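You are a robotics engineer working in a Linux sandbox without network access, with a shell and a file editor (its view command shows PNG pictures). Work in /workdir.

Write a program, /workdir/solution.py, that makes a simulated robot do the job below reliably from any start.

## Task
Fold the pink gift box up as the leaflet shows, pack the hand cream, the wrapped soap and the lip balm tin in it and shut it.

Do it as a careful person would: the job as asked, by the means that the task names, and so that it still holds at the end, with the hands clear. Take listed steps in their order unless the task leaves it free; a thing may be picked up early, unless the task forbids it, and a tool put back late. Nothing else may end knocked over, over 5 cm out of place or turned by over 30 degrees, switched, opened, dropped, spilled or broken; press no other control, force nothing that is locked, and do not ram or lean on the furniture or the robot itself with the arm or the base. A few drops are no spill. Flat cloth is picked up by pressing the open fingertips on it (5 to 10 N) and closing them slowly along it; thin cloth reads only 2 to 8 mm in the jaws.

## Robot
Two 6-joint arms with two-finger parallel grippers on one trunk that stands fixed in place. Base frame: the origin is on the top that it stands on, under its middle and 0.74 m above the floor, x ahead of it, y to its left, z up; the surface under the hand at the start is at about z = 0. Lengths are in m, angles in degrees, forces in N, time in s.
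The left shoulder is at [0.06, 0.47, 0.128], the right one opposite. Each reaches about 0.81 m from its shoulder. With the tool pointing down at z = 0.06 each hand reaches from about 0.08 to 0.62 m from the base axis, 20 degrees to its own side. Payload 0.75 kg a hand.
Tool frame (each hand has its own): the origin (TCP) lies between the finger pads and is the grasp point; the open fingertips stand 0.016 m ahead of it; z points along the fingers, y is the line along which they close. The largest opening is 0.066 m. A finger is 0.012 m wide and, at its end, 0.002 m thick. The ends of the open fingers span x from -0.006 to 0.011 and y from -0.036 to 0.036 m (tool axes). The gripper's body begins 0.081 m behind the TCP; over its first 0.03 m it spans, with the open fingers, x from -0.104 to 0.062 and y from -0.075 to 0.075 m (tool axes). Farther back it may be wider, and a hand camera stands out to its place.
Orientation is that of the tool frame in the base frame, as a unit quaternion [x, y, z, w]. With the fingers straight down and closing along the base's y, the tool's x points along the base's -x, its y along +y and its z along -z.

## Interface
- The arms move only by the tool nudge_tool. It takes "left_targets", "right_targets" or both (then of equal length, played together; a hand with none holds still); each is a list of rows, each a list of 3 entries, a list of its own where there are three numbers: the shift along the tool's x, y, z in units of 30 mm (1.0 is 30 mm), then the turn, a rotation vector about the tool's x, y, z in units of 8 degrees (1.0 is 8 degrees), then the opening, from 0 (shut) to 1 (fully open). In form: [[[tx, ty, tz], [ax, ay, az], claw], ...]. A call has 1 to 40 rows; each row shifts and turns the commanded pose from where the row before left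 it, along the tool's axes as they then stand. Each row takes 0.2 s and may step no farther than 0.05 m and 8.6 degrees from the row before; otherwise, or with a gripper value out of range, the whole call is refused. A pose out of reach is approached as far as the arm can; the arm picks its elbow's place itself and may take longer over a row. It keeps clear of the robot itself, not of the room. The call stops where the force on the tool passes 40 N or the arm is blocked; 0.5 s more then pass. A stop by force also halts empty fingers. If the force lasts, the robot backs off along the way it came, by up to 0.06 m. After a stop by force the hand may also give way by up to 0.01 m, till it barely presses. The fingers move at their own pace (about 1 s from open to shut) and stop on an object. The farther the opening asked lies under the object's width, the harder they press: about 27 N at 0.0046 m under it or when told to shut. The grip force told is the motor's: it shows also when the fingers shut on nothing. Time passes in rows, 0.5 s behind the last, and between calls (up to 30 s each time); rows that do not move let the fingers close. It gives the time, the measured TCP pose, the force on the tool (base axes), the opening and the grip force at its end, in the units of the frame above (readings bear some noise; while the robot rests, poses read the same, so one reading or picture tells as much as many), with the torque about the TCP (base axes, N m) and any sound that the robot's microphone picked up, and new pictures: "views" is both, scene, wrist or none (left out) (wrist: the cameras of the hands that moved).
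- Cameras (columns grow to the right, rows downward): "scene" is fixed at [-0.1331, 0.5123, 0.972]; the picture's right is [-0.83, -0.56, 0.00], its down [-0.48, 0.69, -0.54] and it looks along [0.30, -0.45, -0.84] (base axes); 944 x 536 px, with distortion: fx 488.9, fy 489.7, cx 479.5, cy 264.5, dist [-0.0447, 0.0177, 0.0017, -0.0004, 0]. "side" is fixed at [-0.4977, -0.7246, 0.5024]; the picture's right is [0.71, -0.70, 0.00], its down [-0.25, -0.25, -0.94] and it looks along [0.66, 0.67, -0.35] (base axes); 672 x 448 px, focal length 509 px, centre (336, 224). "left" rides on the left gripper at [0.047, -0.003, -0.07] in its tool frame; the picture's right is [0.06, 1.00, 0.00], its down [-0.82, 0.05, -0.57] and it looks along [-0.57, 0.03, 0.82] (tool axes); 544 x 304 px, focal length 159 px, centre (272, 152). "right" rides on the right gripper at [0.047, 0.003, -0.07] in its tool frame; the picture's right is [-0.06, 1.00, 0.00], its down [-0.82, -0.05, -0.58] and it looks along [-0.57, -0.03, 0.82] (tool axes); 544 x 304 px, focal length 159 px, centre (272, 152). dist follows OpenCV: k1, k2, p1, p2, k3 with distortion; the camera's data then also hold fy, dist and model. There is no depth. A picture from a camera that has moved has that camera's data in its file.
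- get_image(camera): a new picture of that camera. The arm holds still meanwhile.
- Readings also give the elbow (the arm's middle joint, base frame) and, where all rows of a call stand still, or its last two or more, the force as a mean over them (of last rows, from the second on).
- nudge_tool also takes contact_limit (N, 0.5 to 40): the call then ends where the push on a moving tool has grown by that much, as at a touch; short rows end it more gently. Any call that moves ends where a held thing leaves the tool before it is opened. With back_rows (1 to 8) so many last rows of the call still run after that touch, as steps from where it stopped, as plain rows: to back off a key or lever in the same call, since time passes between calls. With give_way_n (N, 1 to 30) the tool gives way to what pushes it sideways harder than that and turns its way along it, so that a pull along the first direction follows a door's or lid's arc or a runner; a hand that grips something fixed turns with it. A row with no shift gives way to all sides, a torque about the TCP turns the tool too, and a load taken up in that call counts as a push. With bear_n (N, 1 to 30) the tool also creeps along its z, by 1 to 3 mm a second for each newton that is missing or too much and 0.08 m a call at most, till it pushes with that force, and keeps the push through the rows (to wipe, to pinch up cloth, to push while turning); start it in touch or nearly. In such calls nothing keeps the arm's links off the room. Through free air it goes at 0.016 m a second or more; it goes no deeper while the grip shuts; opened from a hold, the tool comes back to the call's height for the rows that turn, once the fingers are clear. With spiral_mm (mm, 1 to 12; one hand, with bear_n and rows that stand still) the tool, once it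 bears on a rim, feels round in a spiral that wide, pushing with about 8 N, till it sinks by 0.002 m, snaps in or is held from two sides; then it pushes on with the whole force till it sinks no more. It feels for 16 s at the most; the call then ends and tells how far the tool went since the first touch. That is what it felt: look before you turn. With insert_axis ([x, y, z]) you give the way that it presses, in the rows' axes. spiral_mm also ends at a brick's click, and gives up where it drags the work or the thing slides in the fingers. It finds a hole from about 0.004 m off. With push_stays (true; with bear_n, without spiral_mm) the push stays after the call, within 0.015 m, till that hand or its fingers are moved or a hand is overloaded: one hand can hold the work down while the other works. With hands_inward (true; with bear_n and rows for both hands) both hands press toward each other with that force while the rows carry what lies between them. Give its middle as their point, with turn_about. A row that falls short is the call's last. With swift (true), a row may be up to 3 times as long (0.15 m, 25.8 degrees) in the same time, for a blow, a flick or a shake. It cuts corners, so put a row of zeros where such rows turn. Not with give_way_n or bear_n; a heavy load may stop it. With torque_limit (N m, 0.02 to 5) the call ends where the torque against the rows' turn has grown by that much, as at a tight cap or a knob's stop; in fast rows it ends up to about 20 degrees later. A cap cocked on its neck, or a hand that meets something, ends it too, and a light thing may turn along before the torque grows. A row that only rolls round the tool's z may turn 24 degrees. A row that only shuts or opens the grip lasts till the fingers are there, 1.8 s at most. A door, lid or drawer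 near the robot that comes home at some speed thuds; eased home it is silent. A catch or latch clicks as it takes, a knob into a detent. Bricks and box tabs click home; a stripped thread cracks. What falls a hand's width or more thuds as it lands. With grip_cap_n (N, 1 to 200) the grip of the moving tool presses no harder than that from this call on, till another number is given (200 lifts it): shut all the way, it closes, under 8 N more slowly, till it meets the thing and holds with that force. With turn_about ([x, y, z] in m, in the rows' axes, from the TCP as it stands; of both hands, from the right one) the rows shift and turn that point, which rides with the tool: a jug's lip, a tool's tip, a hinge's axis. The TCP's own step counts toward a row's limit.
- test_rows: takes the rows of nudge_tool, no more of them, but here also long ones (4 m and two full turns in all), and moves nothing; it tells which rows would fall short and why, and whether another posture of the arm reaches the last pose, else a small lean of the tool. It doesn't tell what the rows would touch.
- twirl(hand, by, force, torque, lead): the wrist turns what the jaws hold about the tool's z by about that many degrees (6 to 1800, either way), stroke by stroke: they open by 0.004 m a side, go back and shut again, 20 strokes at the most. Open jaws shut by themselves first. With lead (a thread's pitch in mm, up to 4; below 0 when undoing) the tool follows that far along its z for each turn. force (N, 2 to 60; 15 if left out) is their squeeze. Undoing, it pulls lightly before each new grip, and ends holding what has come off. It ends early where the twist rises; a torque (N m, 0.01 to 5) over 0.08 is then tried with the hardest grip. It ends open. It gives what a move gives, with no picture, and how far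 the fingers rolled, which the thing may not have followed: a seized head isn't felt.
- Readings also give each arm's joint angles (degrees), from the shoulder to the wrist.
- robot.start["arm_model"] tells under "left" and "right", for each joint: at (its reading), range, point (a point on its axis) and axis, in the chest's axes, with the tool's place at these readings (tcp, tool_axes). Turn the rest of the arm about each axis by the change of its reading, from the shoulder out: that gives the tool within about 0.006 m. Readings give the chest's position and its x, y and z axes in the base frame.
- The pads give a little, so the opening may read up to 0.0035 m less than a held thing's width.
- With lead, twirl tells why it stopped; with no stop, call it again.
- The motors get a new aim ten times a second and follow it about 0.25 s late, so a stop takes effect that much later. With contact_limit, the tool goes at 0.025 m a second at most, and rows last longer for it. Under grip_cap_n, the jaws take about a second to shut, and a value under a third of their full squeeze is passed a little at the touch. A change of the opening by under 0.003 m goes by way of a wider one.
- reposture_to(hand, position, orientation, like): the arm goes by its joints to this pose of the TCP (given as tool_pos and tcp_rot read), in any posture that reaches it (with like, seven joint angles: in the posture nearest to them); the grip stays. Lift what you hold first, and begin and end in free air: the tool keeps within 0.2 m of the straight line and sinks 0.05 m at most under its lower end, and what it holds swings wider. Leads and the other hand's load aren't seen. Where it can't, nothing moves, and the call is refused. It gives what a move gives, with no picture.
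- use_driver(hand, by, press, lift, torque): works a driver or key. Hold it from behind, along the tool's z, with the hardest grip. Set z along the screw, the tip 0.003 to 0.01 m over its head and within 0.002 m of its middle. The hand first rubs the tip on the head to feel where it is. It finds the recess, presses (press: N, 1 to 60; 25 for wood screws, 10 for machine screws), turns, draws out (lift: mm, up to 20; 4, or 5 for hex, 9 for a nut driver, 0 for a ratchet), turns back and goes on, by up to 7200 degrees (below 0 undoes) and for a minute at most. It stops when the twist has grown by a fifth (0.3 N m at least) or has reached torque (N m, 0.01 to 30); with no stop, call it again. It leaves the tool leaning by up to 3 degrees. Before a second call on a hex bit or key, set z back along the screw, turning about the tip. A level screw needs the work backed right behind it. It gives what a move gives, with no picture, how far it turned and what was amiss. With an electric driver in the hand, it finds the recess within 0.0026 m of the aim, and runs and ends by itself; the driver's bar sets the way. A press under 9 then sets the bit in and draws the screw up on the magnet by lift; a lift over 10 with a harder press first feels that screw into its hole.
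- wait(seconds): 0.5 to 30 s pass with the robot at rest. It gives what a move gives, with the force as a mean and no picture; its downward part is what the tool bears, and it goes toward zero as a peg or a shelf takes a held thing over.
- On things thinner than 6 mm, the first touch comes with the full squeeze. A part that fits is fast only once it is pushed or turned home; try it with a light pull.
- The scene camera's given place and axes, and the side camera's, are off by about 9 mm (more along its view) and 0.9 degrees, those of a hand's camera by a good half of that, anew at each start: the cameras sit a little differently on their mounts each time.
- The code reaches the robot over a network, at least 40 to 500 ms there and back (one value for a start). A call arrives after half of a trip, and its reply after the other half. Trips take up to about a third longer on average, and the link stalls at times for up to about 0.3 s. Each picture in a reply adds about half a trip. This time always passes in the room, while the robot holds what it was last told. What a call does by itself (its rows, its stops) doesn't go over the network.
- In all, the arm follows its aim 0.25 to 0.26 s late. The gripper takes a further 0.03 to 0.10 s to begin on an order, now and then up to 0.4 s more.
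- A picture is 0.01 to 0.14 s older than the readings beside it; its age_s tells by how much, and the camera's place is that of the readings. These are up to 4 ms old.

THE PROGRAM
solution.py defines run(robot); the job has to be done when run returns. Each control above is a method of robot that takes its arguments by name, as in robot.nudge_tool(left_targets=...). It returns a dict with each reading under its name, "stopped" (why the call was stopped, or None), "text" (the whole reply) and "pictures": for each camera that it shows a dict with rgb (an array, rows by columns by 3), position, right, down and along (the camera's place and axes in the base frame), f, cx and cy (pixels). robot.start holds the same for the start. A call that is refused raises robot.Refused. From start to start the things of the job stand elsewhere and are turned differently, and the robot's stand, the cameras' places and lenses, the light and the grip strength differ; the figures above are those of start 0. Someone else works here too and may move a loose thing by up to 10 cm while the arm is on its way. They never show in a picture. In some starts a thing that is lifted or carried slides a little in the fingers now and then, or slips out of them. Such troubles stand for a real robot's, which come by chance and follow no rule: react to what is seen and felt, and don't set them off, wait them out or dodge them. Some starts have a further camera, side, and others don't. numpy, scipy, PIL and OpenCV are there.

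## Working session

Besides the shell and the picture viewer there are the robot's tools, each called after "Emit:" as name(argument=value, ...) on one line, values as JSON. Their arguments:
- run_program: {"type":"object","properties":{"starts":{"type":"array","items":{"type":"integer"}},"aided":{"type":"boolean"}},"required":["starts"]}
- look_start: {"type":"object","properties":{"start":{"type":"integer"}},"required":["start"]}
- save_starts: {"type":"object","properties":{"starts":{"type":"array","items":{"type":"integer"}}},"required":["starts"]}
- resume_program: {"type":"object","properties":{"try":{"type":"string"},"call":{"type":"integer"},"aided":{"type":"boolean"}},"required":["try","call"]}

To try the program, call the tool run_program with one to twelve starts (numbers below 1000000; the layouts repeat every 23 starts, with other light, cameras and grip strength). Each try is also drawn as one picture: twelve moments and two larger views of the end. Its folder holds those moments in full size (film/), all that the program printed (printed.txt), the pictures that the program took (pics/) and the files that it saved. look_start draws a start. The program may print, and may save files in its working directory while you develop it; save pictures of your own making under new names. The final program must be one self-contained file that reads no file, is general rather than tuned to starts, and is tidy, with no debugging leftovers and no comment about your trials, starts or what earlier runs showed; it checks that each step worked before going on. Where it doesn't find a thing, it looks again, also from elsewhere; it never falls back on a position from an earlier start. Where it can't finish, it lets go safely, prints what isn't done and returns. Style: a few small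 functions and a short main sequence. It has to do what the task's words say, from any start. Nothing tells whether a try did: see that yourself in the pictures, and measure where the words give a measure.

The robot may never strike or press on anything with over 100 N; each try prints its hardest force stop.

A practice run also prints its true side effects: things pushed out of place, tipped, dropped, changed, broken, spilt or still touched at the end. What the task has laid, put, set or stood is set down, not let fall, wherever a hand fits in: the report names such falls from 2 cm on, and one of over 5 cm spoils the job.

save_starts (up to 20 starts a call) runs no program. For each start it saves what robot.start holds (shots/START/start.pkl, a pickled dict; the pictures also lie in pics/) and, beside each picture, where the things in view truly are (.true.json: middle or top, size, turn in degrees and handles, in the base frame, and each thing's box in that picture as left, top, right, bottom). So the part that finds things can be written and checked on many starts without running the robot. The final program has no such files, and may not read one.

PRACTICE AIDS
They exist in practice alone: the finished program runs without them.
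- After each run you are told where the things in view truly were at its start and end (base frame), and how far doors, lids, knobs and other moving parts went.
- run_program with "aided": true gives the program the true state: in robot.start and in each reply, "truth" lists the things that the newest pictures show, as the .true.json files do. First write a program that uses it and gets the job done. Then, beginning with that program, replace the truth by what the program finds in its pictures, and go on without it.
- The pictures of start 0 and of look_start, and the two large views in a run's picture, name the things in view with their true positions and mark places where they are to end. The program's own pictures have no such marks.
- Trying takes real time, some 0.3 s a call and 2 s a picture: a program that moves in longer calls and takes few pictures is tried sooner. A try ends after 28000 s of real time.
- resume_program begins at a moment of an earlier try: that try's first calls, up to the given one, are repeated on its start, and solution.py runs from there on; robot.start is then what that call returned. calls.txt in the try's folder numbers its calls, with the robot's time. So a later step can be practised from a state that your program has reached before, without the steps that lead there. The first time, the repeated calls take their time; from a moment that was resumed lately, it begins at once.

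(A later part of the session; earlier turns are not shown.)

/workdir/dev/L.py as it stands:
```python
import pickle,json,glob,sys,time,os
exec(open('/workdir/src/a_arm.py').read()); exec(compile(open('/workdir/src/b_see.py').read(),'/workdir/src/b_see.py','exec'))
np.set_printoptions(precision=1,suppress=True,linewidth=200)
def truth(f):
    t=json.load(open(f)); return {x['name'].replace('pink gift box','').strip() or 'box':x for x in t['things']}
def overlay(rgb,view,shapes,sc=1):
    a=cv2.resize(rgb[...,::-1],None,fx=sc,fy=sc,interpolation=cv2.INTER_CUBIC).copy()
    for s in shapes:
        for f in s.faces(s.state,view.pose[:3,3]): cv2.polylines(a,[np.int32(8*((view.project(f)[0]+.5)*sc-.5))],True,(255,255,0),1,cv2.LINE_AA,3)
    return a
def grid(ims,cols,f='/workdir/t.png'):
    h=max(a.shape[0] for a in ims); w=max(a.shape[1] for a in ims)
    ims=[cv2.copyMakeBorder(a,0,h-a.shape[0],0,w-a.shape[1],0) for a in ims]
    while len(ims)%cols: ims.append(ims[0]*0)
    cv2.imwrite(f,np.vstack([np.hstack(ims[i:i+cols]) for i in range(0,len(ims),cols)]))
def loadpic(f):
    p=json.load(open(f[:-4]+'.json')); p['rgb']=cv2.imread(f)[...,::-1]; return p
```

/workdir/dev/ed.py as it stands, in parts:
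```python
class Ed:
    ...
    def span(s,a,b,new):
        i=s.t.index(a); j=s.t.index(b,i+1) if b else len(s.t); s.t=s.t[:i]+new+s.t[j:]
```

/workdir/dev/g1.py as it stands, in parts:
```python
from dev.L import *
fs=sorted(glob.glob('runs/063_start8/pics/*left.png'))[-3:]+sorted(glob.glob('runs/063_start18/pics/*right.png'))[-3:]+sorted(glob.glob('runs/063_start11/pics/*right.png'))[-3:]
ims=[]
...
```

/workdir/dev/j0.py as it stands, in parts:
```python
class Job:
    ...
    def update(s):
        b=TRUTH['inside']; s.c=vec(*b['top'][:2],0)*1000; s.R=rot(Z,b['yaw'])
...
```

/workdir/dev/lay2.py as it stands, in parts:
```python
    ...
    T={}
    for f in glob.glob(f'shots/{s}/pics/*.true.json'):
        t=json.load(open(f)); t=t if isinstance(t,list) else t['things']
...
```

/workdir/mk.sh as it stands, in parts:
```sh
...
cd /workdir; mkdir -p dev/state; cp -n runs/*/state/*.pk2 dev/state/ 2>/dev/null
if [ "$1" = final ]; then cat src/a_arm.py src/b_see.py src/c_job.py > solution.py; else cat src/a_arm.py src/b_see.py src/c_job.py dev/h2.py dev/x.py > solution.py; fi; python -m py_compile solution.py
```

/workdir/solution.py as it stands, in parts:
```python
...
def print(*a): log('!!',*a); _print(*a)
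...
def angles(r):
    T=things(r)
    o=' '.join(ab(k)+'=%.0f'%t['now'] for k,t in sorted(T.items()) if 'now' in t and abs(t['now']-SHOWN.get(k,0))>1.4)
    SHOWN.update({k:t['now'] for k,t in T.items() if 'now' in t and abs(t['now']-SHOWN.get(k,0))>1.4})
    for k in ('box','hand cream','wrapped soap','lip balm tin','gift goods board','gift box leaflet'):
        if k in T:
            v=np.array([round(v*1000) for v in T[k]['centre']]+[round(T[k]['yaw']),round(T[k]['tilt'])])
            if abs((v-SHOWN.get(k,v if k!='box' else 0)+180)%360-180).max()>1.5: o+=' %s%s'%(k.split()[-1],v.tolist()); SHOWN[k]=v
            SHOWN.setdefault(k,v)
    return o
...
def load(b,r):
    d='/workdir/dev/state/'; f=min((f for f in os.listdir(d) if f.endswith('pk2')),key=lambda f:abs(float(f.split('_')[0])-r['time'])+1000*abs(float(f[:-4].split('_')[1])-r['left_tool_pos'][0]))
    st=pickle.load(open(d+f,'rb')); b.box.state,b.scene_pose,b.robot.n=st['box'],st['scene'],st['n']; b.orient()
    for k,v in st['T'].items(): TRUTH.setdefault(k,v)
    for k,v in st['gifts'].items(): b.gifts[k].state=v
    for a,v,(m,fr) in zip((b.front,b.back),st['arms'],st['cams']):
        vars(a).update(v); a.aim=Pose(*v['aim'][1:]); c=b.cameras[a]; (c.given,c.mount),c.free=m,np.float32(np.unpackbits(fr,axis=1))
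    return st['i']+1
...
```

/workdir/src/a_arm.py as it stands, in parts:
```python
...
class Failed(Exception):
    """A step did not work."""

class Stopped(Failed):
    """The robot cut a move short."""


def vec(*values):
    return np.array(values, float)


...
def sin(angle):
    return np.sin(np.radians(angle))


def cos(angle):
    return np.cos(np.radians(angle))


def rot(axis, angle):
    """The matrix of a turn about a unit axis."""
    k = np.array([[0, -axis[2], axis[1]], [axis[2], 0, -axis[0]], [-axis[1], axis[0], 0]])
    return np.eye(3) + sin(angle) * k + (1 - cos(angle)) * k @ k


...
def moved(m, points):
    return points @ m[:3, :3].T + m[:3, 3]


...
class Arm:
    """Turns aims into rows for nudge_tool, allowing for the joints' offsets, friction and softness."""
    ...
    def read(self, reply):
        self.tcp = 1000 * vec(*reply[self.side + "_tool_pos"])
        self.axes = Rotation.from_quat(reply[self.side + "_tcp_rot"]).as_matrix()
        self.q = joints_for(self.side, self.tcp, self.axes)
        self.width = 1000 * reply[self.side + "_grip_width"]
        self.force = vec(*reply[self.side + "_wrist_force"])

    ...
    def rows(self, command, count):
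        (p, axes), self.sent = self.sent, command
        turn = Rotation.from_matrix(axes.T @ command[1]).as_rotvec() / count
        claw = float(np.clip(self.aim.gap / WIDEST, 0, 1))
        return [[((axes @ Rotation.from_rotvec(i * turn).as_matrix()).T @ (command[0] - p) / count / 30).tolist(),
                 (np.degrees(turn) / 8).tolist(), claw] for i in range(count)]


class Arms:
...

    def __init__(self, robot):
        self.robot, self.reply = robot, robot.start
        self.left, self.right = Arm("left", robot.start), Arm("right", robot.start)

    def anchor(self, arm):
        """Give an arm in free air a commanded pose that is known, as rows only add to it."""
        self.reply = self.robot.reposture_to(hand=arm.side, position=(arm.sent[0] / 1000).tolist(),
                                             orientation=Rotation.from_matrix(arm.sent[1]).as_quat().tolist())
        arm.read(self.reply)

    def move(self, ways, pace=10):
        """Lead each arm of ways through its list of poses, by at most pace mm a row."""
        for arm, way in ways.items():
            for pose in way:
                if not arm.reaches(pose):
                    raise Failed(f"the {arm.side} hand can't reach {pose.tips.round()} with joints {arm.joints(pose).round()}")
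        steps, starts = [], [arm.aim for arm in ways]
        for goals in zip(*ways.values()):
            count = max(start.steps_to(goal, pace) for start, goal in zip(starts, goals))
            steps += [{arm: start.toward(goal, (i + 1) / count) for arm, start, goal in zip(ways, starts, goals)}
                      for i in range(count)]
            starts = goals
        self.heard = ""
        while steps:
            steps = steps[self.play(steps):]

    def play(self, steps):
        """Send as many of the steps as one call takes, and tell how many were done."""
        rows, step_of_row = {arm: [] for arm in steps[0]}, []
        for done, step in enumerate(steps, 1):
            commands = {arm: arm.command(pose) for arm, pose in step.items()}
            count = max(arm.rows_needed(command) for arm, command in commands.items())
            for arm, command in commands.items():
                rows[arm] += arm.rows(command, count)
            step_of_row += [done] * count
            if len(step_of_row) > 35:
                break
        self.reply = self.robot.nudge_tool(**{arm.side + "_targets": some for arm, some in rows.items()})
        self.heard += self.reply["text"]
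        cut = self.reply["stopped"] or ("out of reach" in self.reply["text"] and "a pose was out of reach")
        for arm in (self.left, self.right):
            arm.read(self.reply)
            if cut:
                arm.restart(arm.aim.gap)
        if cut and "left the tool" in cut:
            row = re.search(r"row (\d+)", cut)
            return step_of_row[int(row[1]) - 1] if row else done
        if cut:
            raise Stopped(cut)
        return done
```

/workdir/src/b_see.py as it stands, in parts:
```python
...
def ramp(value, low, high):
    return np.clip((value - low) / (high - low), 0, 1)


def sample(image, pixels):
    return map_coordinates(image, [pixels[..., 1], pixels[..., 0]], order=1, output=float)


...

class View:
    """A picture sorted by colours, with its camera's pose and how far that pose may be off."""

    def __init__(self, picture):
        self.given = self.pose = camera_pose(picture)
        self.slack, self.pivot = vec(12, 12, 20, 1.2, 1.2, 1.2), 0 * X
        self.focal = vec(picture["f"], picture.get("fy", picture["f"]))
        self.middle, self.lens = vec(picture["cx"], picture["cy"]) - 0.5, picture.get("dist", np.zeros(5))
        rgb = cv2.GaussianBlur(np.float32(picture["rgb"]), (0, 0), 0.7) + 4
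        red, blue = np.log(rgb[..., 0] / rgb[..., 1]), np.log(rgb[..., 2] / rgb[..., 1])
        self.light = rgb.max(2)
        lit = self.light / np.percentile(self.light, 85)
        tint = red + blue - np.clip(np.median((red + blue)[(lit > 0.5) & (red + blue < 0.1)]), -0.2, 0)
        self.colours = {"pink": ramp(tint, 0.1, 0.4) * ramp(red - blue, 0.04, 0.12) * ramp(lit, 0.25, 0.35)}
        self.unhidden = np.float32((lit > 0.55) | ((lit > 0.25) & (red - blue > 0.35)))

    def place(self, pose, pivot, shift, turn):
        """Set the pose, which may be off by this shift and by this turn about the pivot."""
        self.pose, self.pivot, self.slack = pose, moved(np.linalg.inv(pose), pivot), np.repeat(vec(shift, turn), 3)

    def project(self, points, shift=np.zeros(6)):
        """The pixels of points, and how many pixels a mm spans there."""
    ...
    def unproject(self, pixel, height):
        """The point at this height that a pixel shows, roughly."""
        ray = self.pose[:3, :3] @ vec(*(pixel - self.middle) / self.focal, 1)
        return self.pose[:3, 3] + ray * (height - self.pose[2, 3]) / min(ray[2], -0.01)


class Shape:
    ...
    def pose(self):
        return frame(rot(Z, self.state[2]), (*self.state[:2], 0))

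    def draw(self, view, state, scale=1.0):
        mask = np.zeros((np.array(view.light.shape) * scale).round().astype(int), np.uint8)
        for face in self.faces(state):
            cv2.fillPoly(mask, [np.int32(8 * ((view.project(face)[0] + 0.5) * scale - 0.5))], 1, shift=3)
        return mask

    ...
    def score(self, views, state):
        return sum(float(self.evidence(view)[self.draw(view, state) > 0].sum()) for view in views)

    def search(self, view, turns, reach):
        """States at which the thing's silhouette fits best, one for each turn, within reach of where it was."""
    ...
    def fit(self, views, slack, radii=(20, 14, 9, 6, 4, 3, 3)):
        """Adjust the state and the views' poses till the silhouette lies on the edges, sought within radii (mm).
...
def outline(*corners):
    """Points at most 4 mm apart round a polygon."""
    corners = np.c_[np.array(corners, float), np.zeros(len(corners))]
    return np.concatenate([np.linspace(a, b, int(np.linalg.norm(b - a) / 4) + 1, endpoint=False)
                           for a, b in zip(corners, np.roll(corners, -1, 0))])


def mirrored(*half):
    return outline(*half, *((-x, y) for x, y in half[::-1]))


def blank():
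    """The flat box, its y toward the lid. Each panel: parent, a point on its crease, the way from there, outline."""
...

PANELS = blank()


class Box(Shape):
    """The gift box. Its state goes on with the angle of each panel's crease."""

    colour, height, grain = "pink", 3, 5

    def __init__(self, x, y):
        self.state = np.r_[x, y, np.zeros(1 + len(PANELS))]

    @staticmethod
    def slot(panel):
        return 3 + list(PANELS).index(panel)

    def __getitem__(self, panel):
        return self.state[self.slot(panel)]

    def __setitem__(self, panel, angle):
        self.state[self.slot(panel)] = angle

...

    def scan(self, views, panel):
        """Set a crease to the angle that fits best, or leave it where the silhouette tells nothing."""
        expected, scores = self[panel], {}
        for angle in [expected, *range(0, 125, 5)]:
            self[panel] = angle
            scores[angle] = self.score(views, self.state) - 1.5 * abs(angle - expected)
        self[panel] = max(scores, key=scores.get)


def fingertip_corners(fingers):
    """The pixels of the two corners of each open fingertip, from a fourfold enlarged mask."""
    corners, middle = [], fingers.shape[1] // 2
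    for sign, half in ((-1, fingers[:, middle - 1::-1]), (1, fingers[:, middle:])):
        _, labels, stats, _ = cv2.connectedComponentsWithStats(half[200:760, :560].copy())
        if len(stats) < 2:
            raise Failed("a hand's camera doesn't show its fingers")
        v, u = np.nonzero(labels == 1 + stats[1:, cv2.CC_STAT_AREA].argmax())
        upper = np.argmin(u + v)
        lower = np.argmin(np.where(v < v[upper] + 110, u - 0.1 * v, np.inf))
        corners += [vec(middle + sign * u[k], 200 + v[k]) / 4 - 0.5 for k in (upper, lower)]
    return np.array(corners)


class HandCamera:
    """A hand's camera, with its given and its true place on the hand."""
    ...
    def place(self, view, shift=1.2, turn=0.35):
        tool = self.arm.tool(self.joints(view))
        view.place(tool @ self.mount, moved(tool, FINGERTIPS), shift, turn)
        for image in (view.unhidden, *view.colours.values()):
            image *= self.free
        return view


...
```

View /workdir/t.png

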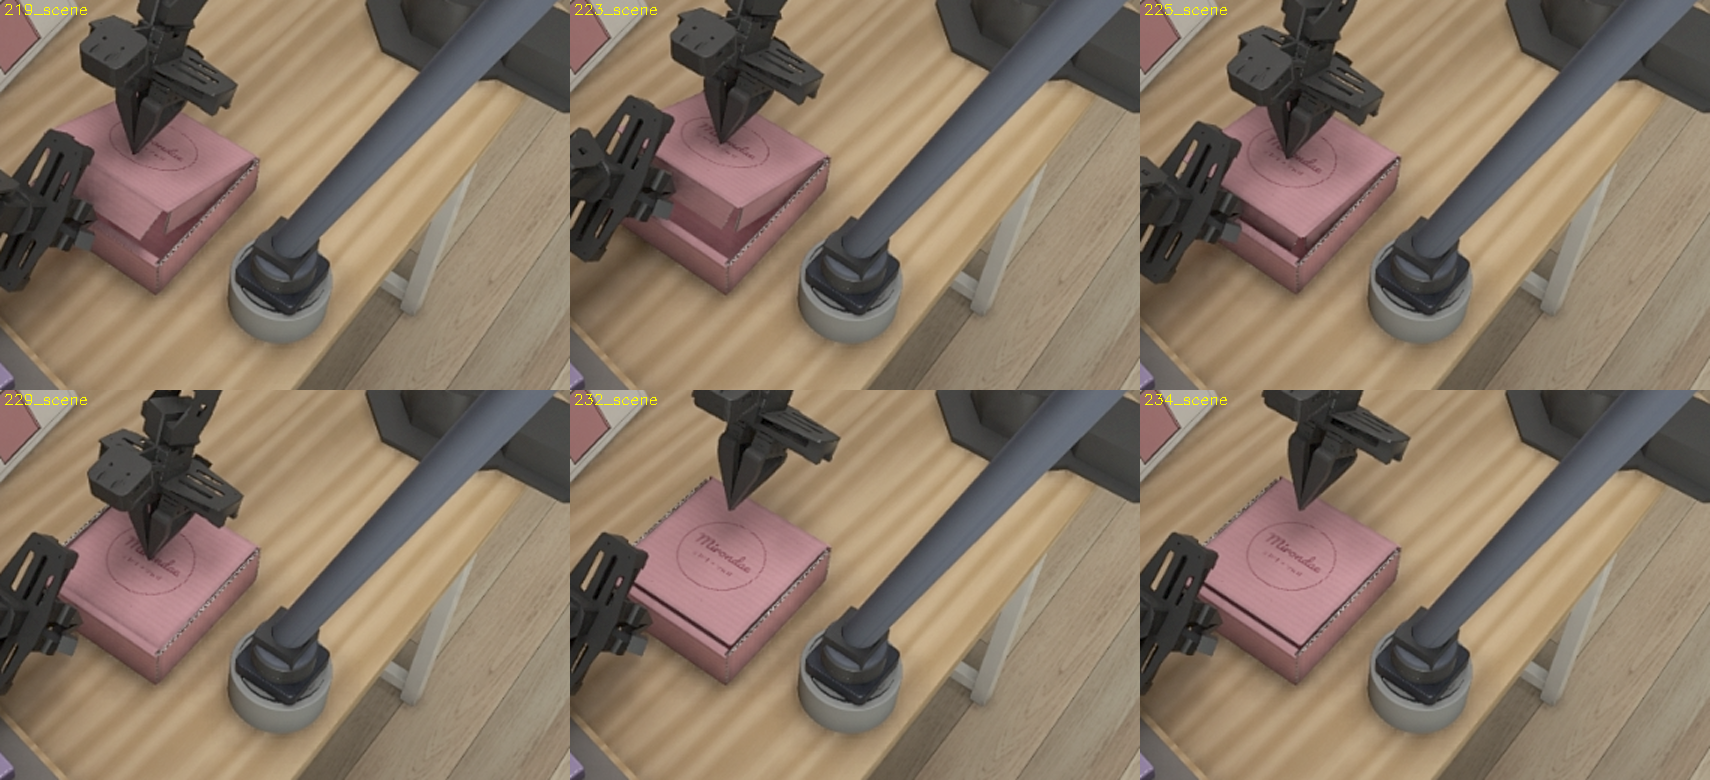

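```bash
cd /workdir && cp -r src dev/src_064 && cat > /tmp/e.py <<'E'
from dev.ed import Ed
with Ed('src/a_arm.py') as e:
    e.span('    def __init__(self, robot):\n        self.robot, self.reply','    def move(self, ways','''    def __init__(self, robot):
        self.robot, self.clicks = robot, 0
        self.left, self.right = Arm("left", robot.start), Arm("right", robot.start)

    def call(self, control, **arguments):
        """Use a control of the robot, and count the clicks that it has heard."""
        reply = getattr(self.robot, control)(**arguments)
        self.clicks += reply["text"].count("click")
        return reply

    def anchor(self, arm):
        """Give an arm in free air a commanded pose that is known, as rows only add to it."""
        arm.read(self.call("reposture_to", hand=arm.side, position=(arm.sent[0] / 1000).tolist(),
                           orientation=Rotation.from_matrix(arm.sent[1]).as_quat().tolist()))

''')
    e.sub('        self.heard = ""\n','')
    e.span('        self.reply = self.robot.nudge_tool','            if cut:','''        reply = self.call("nudge_tool", **{arm.side + "_targets": some for arm, some in rows.items()})
        cut = reply["stopped"] or ("out of reach" in reply["text"] and "a pose was out of reach")
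        for arm in (self.left, self.right):
            arm.read(reply)
''')
    e.sub('''class Stopped(Failed):
    """The robot cut a move short."""


''','')
    e.sub('raise Stopped(cut)','raise Failed(cut)')
with Ed('src/b_see.py') as e:
    e.sub('''class View:''','''def filled(colour):
    """A map of a colour with each larger patch made convex, which takes in its label."""
    patches = cv2.morphologyEx(np.uint8(colour > 0.5), cv2.MORPH_CLOSE, np.ones((5, 5)))
    solid = 0 * patches
    for border in cv2.findContours(patches, cv2.RETR_EXTERNAL, cv2.CHAIN_APPROX_NONE)[0]:
        if len(border) > 40:
            cv2.fillConvexPoly(solid, cv2.convexHull(border), 1)
    return np.maximum(colour * cv2.dilate(solid, np.ones((5, 5))), cv2.erode(solid, np.ones((3, 3))))


class View:''')
    e.sub('    def __init__(self, picture):\n        self.given = self.pose','    def __init__(self, picture, free=1):\n        self.given = self.pose')
    e.span('        self.light = rgb.max(2)','    def place(self, pose','''        self.light, self.free = rgb.max(2), np.ones(rgb.shape[:2], np.float32)
        lit = self.light / np.percentile(self.light, 85)
        wood = (lit > 0.5) & (red + blue < 0.1) & (red - blue > 0.25)
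        if wood.sum() > 3000:
            red -= np.clip(np.median(red[wood]) - 0.19, -0.1, 0.1)
            blue -= np.clip(np.median(blue[wood]) + 0.29, -0.1, 0.1)
        self.colours = {"pink": ramp(red + blue, 0, 0.3) * ramp(red - blue, 0.04, 0.12) * ramp(lit, 0.25, 0.35),
                        "green": filled(ramp(-red, 0.04, 0.24) * (lit > 0.15)),
                        "purple": filled(ramp(blue, 0.02, 0.2) * ramp(blue - red, -0.04, 0.04) * (lit > 0.2)),
                        "gold": filled(ramp(-blue, 0.38, 0.54) * (red > 0.03) * (lit > 0.15))}
        self.unhidden = np.float32((lit > 0.55) | ((lit > 0.25) & (red - blue > 0.35)))

''')
    e.sub('def __init__(self, picture, free=1)','def __init__(self, picture)')
    e.sub('for image in (view.unhidden, *view.colours.values()):','for image in (view.free, view.unhidden, *view.colours.values()):')
    e.sub('''        self.state = np.r_[x, y, np.zeros(1 + len(PANELS))]
''','''        self.state, self.unsure = np.r_[x, y, np.zeros(1 + len(PANELS))], []
''')
    e.sub('''    @staticmethod
    @functools.lru_cache''','''    def expect(self, angles):
        """Note the angles to which some panels are about to be folded, for the next look to check."""
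        for panel, angle in angles.items():
            self[panel] = angle
            self.unsure.append(panel)

    @staticmethod
    @functools.lru_cache''')
    e.span('    def scan(self, views, panel)','def fingertip_corners','''    def scan(self, views, state):
        """The state with each unsure crease at the angle that fits best, or as it was if the views tell nothing."""
        for slot in map(self.slot, self.unsure):
            trials = np.tile(state, (26, 1))
            trials[1:, slot] = range(0, 125, 5)
            state = max(trials, key=lambda trial: self.score(views, trial) - 1.5 * abs(trial[slot] - self.state[slot]))
        return state

    def track(self, views):
        """Whether the views, the first of them from the scene camera, show the box. Its state follows them."""
        stayed = self.scan(views, self.state)
        elsewhere = self.search(views[0], range(-40, 41, 4), 130)[0]
        self.state = max(self.scan(views, stayed), self.scan(views, elsewhere), key=lambda state: self.score(views, state))
        slack = [6 if panel in self.unsure or "ear" in panel and self[panel] else 2 * bool(self[panel]) for panel in PANELS]
        if self.fit(views, vec(20, 20, 8, *slack), (14, 9, 6, 4, 3, 3)) < 30:
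            return False
        self.unsure = []
        return True


class Gift(Shape):
    """A gift that lies flat, its x along its length. Its state goes on with the height of its underside."""

    height, grain = 19.5, 2

    def __init__(self, colour, length, width):
        self.colour, self.width, self.round, self.state = colour, width, length == width, np.zeros(4)
        self.rim = mirrored((length / 2, -width / 2), (length / 2, width / 2))
        if self.round:
            self.rim = outline(*(width / 2 * vec(cos(angle), sin(angle)) for angle in range(0, 360, 8)))

    def faces(self, state, eye=None, like=None):
        return [self.rim @ rot(Z, -state[2]) + state[[0, 1, 3]] + rise * Z for rise in np.linspace(0, self.height, 6)]

    def evidence(self, view):
        return 2 * view.colours[self.colour] - view.free

    def find(self, *views):
        """Whether the views show the gift. Its state then tells where it is."""
        _, _, stats, middles = cv2.connectedComponentsWithStats(np.uint8(views[0].colours[self.colour] > 0.5))
        for patch in 1 + np.argsort(-stats[1:, cv2.CC_STAT_AREA])[:3]:
            self.state = vec(*views[0].unproject(middles[patch], self.height)[:2], 90, 6)
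            if np.linalg.norm(self.state[:2] - views[0].pose[:2, 3]) < 350:
                self.state = self.search(views[0], [0] if self.round else range(-90, 90, 10), 30)[0]
                agree = self.fit(views, vec(20, 20, 0 if self.round else 10, 4), (8, 5, 3, 3))
                if agree > 25 and all(np.mean(self.evidence(view)[self.draw(view, self.state) * view.free > 0]) > 0.6
                                      for view in views):
                    return True
        return False


''')
E
PYTHONPATH=. python /tmp/e.py && cat > dev/g2.py <<'E'
from dev.L import *
ims=[]
for run,side in (('063_start8','left'),('063_start18','right'),('063_start11','right')):
    st=pickle.load(open(sorted(glob.glob(f'runs/{run}/state/*.pk2'))[0],'rb')); s=run.split('start')[1]
    T={}
    for f in glob.glob(f'shots/{s}/pics/*.true.json'): T.update(truth(f))
    T={**st['T'],**T}
    arm=Arm(side,st['reply']); arm.offsets=st['arms'][0]['offsets']; c=HandCamera.__new__(HandCamera); c.arm=arm; (c.given,c.mount),fr=st['cams'][0]; c.free=np.float32(np.unpackbits(fr,axis=1))
    fs=sorted(glob.glob(f'runs/{run}/pics/*{side}.png'))[-3:]; ps=[loadpic(f) for f in fs]
    for i,p in enumerate(ps):
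        G={'hand cream':Gift('green',90,30),'wrapped soap':Gift('purple',70,44),'lip balm tin':Gift('gold',53,53)}; o=''; t0=time.time()
        for k,g in G.items():
            v=c.place(View(p)); ok=g.find(v,*([c.place(View(ps[0]))] if i==2 else []))
            if k in T: e=g.state-[T[k]['centre'][0]*1000,T[k]['centre'][1]*1000,T[k]['yaw'],9]; e[2]=(e[2]+90)%180-90; o+=f' {ok} {e}'
        print(run,i,o,'%.1fs'%(time.time()-t0)); 
        for g in G.values(): g.faces=(lambda f:lambda *a:f(*a)[::5])(g.faces)
        ims.append(overlay(p['rgb'],v,G.values(),2)[:360,150:900])
grid(ims,3)
E
python -m dev.g2; grep -A12 "^def EXTRA" runs/063_start8/solution.py | tail -8
```

```text
063_start8 0  True [ 3.1 -0.7 -0.5  1.9] True [ 3.5 -1.8  0.3  9.4] True [ -0.3   3.3 -16.   -7.6] 0.2s
063_start8 1  True [ 1.9 -0.8 -0.5  7.5] True [ 2.8 -0.4  0.3  0. ] True [ -1.7   0.8 -16.   -5.4] 0.2s
063_start8 2  True [ 3.6  0.1 -0.4  0.5] True [ 2.5 -1.7 -0.   5.7] True [  2.2   0.8 -16.   -0.2] 0.2s
063_start18 0  True [-1.5 -0.2 -1.   0.6] True [ 0.2 -0.7 -0.7  2.6] False [-1.5 -2.7 16.  -1.2] 0.2s
063_start18 1  True [-12.2  -1.5  -1.1  -8.4] True [-3.2  0.2 -1.3 -1.5] True [-1.5 -0.8 16.   2.4] 0.2s
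063_start18 2  True [ 0.4  0.3 -0.7  3.7] True [-0.3  0.  -0.7  5.7] False [ 0.3 -2.6 16.  -3.5] 0.3s
063_start11 0  True [-3.7 -0.  -0.1  3. ] True [-4.2 -0.2 -0.1  2.9] False [-5.3 -2.5 15.  -2.5] 0.2s
063_start11 1  True [-15.2  -1.6  -0.4  -6.7] True [-10.6  -2.4  -1.1  -6. ] True [-5.3 -1.9 15.   0.4] 0.1s
063_start11 2  True [-4.  -0.4  0.2  2.1] True [-4.4 -0.4  0.2  5.9] False [-3.7 -2.9 15.  -4.7] 0.3s
def EXTRA(b): pass
LAST=2
def EXTRA(b):
    b.survey()
    for x,y,z,l in ((180,230,170,-15),(220,270,100,-15),(120,270,100,-20)):
        b.hover({b.front:(x,y,z)},l); b.view(b.front)
```

View /workdir/t.png

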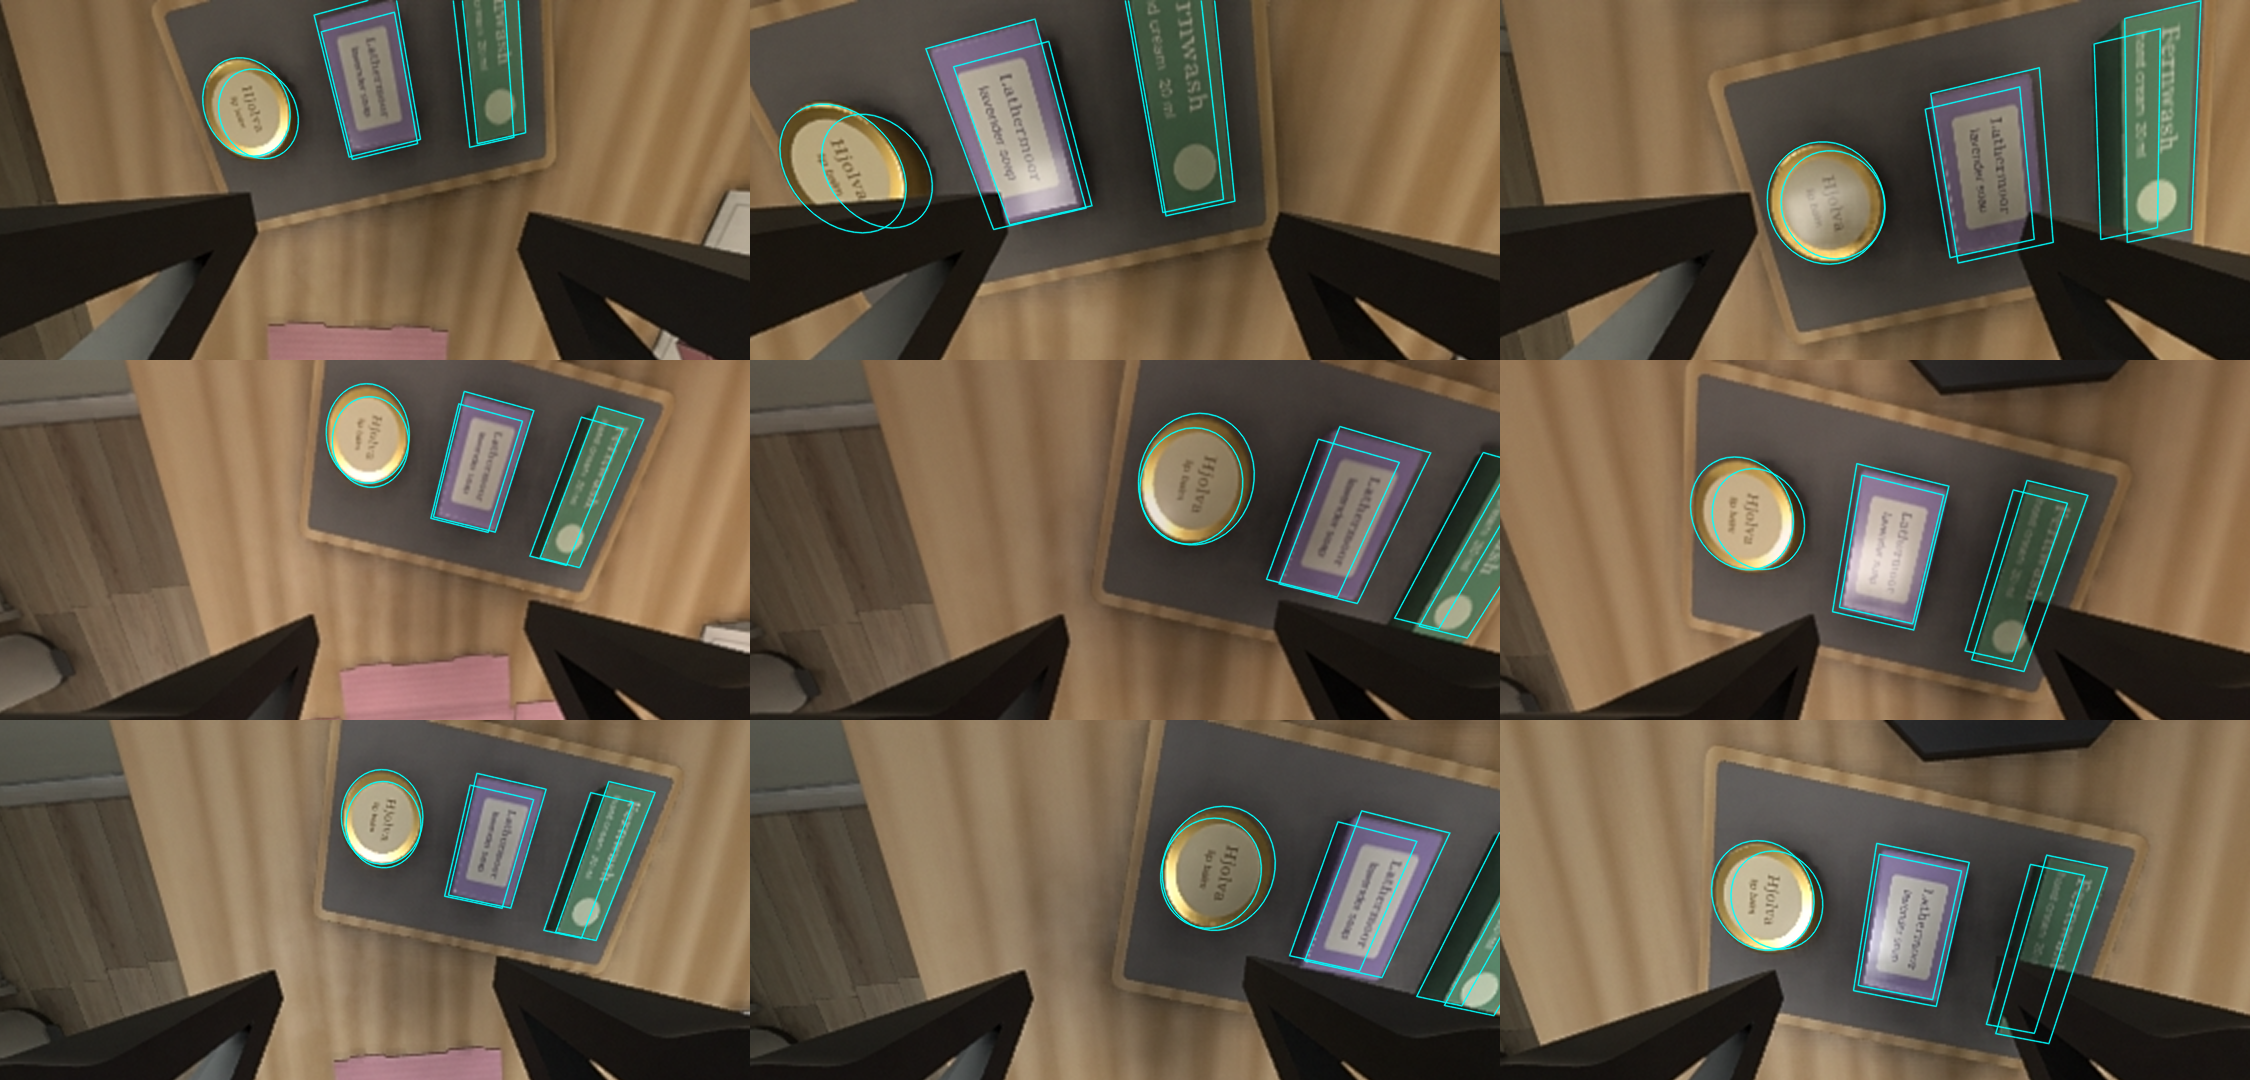

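```bash
cd /workdir && cat > /tmp/e.py <<'E'
from dev.ed import Ed
with Ed('src/b_see.py') as e:
    i=e.t.index('def filled(colour)'); j=e.t.index('class View:'); f=e.t[i:j]; e.t=e.t[:i]+e.t[j:]
    e.sub('class Gift(Shape):',f+'class Gift(Shape):')
    e.span('                        "green": filled','        self.unhidden','''                        "green": ramp(-red, 0.05, 0.25) * (lit > 0.1),
                        "purple": ramp(blue, 0.04, 0.24) * ramp(blue - red, -0.04, 0.04) * (lit > 0.15),
                        "gold": ramp(-blue, 0.36, 0.52) * (red > -0.08) * (lit > 0.12),
                        "grey": np.float32(abs(red - blue) < 0.22)}
''')
    e.span('    def find(self, *views):','def fingertip_corners','''    def find(self, view):
        """Whether the view shows the gift. Its state then tells where it is."""
        view.colours[self.colour] = filled(view.colours[self.colour]) * view.free
        _, _, stats, middles = cv2.connectedComponentsWithStats(np.uint8(view.colours[self.colour] > 0.5))
        for patch in 1 + np.argsort(-stats[1:, cv2.CC_STAT_AREA])[:3]:
            self.state = vec(*view.unproject(middles[patch], self.height)[:2], 90, 5)
            if np.linalg.norm(self.state[:2] - view.pose[:2, 3]) > 350:
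                continue
            self.state = self.search(view, [0] if self.round else range(-90, 90, 10), 30)[0]
            around = moved(self.pose, self.rim * (1 + 12 / np.linalg.norm(self.rim, axis=1, keepdims=True)))
            self.state[3] = BOARD if sample(view.colours["grey"], view.project(around)[0]).mean() > 0.45 else 1.5
            agree = self.fit([view], vec(20, 20, 0 if self.round else 10, 0), (8, 5, 3, 3))
            if agree > 25 and self.score([view], self.state) > 0.5 * np.sum(self.draw(view, self.state) * view.free):
                return True
        return False


''')
    e.sub('PANELS = blank()\n','PANELS = blank()\nBOARD = 9  # the height of the grey board that the gifts lie on\n')
with Ed('dev/g2.py') as e:
    e.sub('g.find(v,*([c.place(View(ps[0]))] if i==2 else []))','g.find(v); ok=f"{ok} {g.score([v],g.state)/np.sum(g.draw(v,g.state)*v.free):.2f}"')
E
PYTHONPATH=. python /tmp/e.py && python -m dev.g2; cat dev/t1.py; grep -h "overfold.*LS\|overfold.*RS" runs/064_start{0,3,18}/log.txt | tr -s ' ' | cut -c1-170
```

```text
063_start8 0  True 0.85 [ 3.9 -0.2 -0.3  0. ] True 0.85 [ 3.4 -1.2  0.   0. ] True 0.72 [  1.8   1.8 -16.    0. ] 0.2s
063_start8 1  True 0.91 [ 2.7 -1.2 -0.3  0. ] True 0.87 [ 2.6 -0.2 -0.1  0. ] True 0.85 [ -3.4   1.2 -16.   -7.5] 0.2s
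063_start8 2  True 0.90 [ 4.5  1.4 -0.4  0. ] True 0.81 [ 2.  -1.2 -0.5  0. ] True 0.86 [  2.8  -0.1 -16.    0. ] 0.2s
063_start18 0  True 0.79 [-1.8 -0.2 -1.1  0. ] True 0.79 [-0.5 -1.2 -0.5  0. ] True 0.55 [-1.6 -2.2 16.   0. ] 0.2s
063_start18 1  True 0.79 [-3.3 -1.  -3.2  0. ] True 0.75 [-3.2 -0.1 -1.1  0. ] True 0.77 [-1.6 -0.7 16.   0. ] 0.2s
063_start18 2  True 0.82 [ 0.2  1.1 -0.7  0. ] True 0.84 [-0.7  0.7 -0.7  0. ] True 0.73 [ 0.6 -1.5 16.   0. ] 0.2s
063_start11 0  True 0.83 [-5.3  0.2 -0.1  0. ] True 0.81 [-4.9 -0.8 -0.2  0. ] True 0.57 [-5.3 -1.8 15.   0. ] 0.2s
063_start11 1  True 0.86 [-8.6 -1.2 -0.9  0. ] True 0.76 [-7.4 -1.1 -0.3  0. ] True 0.81 [-5.1 -1.8 15.   0. ] 0.2s
063_start11 2  True 0.72 [-4.8 -1.  -0.5  0. ] True 0.84 [-4.8 -0.3  0.3  0. ] True 0.74 [-3.5 -2.3 15.   0. ] 0.2s
from L import *
ims=[]
for n in range(23):
    s=pickle.load(open(f'shots/{n}/start.pkl','rb')); T=truth(f'shots/{n}/pics/000_scene.true.json'); t0=time.time()
    v=View(s['pictures']['scene']); b=Box(200,0); c=b.search(v,range(0,360,10),300); res=[]
    for st in (c[0],next(x for x in c if cos(x[2]-c[0][2])<0)):
        b.state=st; b.state=b.search(v,range(-9,10,3),40)[0]; w=View(s['pictures']['scene']); k=b.fit([w],np.r_[30,30,10,np.zeros(len(PANELS))]); res.append((b.score([w],b.state),k,b.state,w))
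    sc,k,b.state,w=max(res,key=lambda r:r[0]); t=T['box']
    print(n,[(round(r[0]),r[1]) for r in res],b.state[:2]-np.array(t['centre'][:2])*1000,round((b.state[2]-t['yaw']+180)%360-180,1),'%.1fs'%(time.time()-t0))
    m=w.project(vec(*b.state[:2],0)+rot(Z,b.state[2])@(70*Y))[0].astype(int); a=np.pad(overlay(s['pictures']['scene']['rgb'],w,[b]),((200,200),(200,200),(0,0)))
    ims.append(a[m[1]+70:m[1]+330,m[0]+50:m[0]+350])
grid(ims,6)
 . 45 raise_side:832>stand_up:814>overfold:802>swing:798 B[-37 64 33] e[-4.9 -0.4 6.1] w28.3 f[-9 0 19] LBE=-16 LFE=-16 LS=143
 . 46 raise_side:832>stand_up:814>overfold:803 B[-37 64 33] e[-3. -0.8 3.9] w28.5 f[-9 0 17] LBE=-29 LFE=-29 LS=148
 . 47 raise_side:832>stand_up:814>overfold:804 LBE=-49 LFE=-49 LS=152 box[164, -69, 1, 179, 0]
 . 48 raise_side:832>stand_up:814>overfold:805 B[-75 64 97] e[0.9 0.9 0.9] w55.2 f[ 1 0 -2] LBE=-25 LFE=-25 LS=90
 . 71 raise_side:832>stand_up:814>overfold:802>swing:798 B[37 64 33] e[ 1.6 -0.6 5.4] w29.0 f[ 5 3 13] RBE=-4 RFE=-4 RS=137
 . 72 raise_side:832>stand_up:814>overfold:803 B[37 64 33] e[ 0.5 -0.7 4.4] w28.9 f[ 5 -1 13] RBE=-11 RFE=-11 RS=140
 . 73 raise_side:832>stand_up:814>overfold:804 RBE=-18 RFE=-18 RS=143
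 . 74 raise_side:832>stand_up:814>overfold:805 B[75 64 97] e[ 0.3 -0.1 -1.9] w54.3 f[ 1 1 -3] RBE=-6 RS=85
 . 45 raise_side:832>stand_up:814>overfold:802>swing:798 B[-37 64 33] e[-4.6 -0.8 4.7] w28.3 f[-8 0 20] LBE=-10 LFE=-10 LS=141 box[171, -63, 1, 178, 0]
 . 46 raise_side:832>stand_up:814>overfold:803 B[-37 64 33] e[-2.5 -1.2 2.7] w28.3 f[-7 0 17] LBE=-24 LFE=-24 LS=146
 . 47 raise_side:832>stand_up:814>overfold:804 LBE=-41 LFE=-41 LS=150
 . 48 raise_side:832>stand_up:814>overfold:805 B[-75 64 97] e[-0.2 -0.1 -0.5] w54.6 f[-1 0 -2] LBE=-20 LFE=-20 LS=89
 . 71 raise_side:832>stand_up:814>overfold:802>swing:798 B[37 64 33] e[ 2.5 -0.8 6.4] w29.7 f[ 7 5 16] RBE=-10 RFE=-10 RS=141
 . 72 raise_side:832>stand_up:814>overfold:803 B[37 64 33] e[ 0.4 -0.9 4.1] w29.7 f[ 8 3 16] RBE=-24 RFE=-24 RS=146
 . 73 raise_side:832>stand_up:814>overfold:804 RBE=-39 RFE=-39 RS=149
 . 74 raise_side:832>stand_up:814>overfold:805 B[75 64 97] e[-1.6 -0.5 -0.4] w54.5 f[ 1 -1 -2] RBE=-19 RS=89
 . 45 raise_side:832>stand_up:814>overfold:802>swing:798 B[37 64 33] e[ 4.1 -0.7 6.4] w28.6 f[ 6 2 17] RBE=-12 RFE=-12 RS=142
 . 46 raise_side:832>stand_up:814>overfold:803 B[37 64 33] e[ 2.7 -0.7 4.1] w28.6 f[ 7 1 18] RBE=-24 RFE=-24 RS=146
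 . 47 raise_side:832>stand_up:814>overfold:804 RBE=-48 RFE=-48 RS=152
 . 48 raise_side:832>stand_up:814>overfold:805 B[75 64 97] e[-0.6 1. 0.7] w54.7 f[ 0 1 -3] RBE=-24 RFE=-24 RS=90
 . 71 raise_side:832>stand_up:814>overfold:802>swing:798 B[-37 64 33] e[-3. -2.1 5. ] w29.6 f[-7 4 14] LBE=-7 LFE=-7 LS=139
 . 72 raise_side:832>stand_up:814>overfold:803 B[-37 64 33] e[-1.9 -2.2 3.6] w29.2 f[-6 1 13] LBE=-15 LFE=-15 LS=142
 . 73 raise_side:832>stand_up:814>overfold:804 LBE=-24 LFE=-24 LS=145
 . 74 raise_side:832>stand_up:814>overfold:805 B[-75 64 97] e[-1.2 -0.8 0.5] w55.2 f[ 1 0 -2] LBE=-10 LS=86
```

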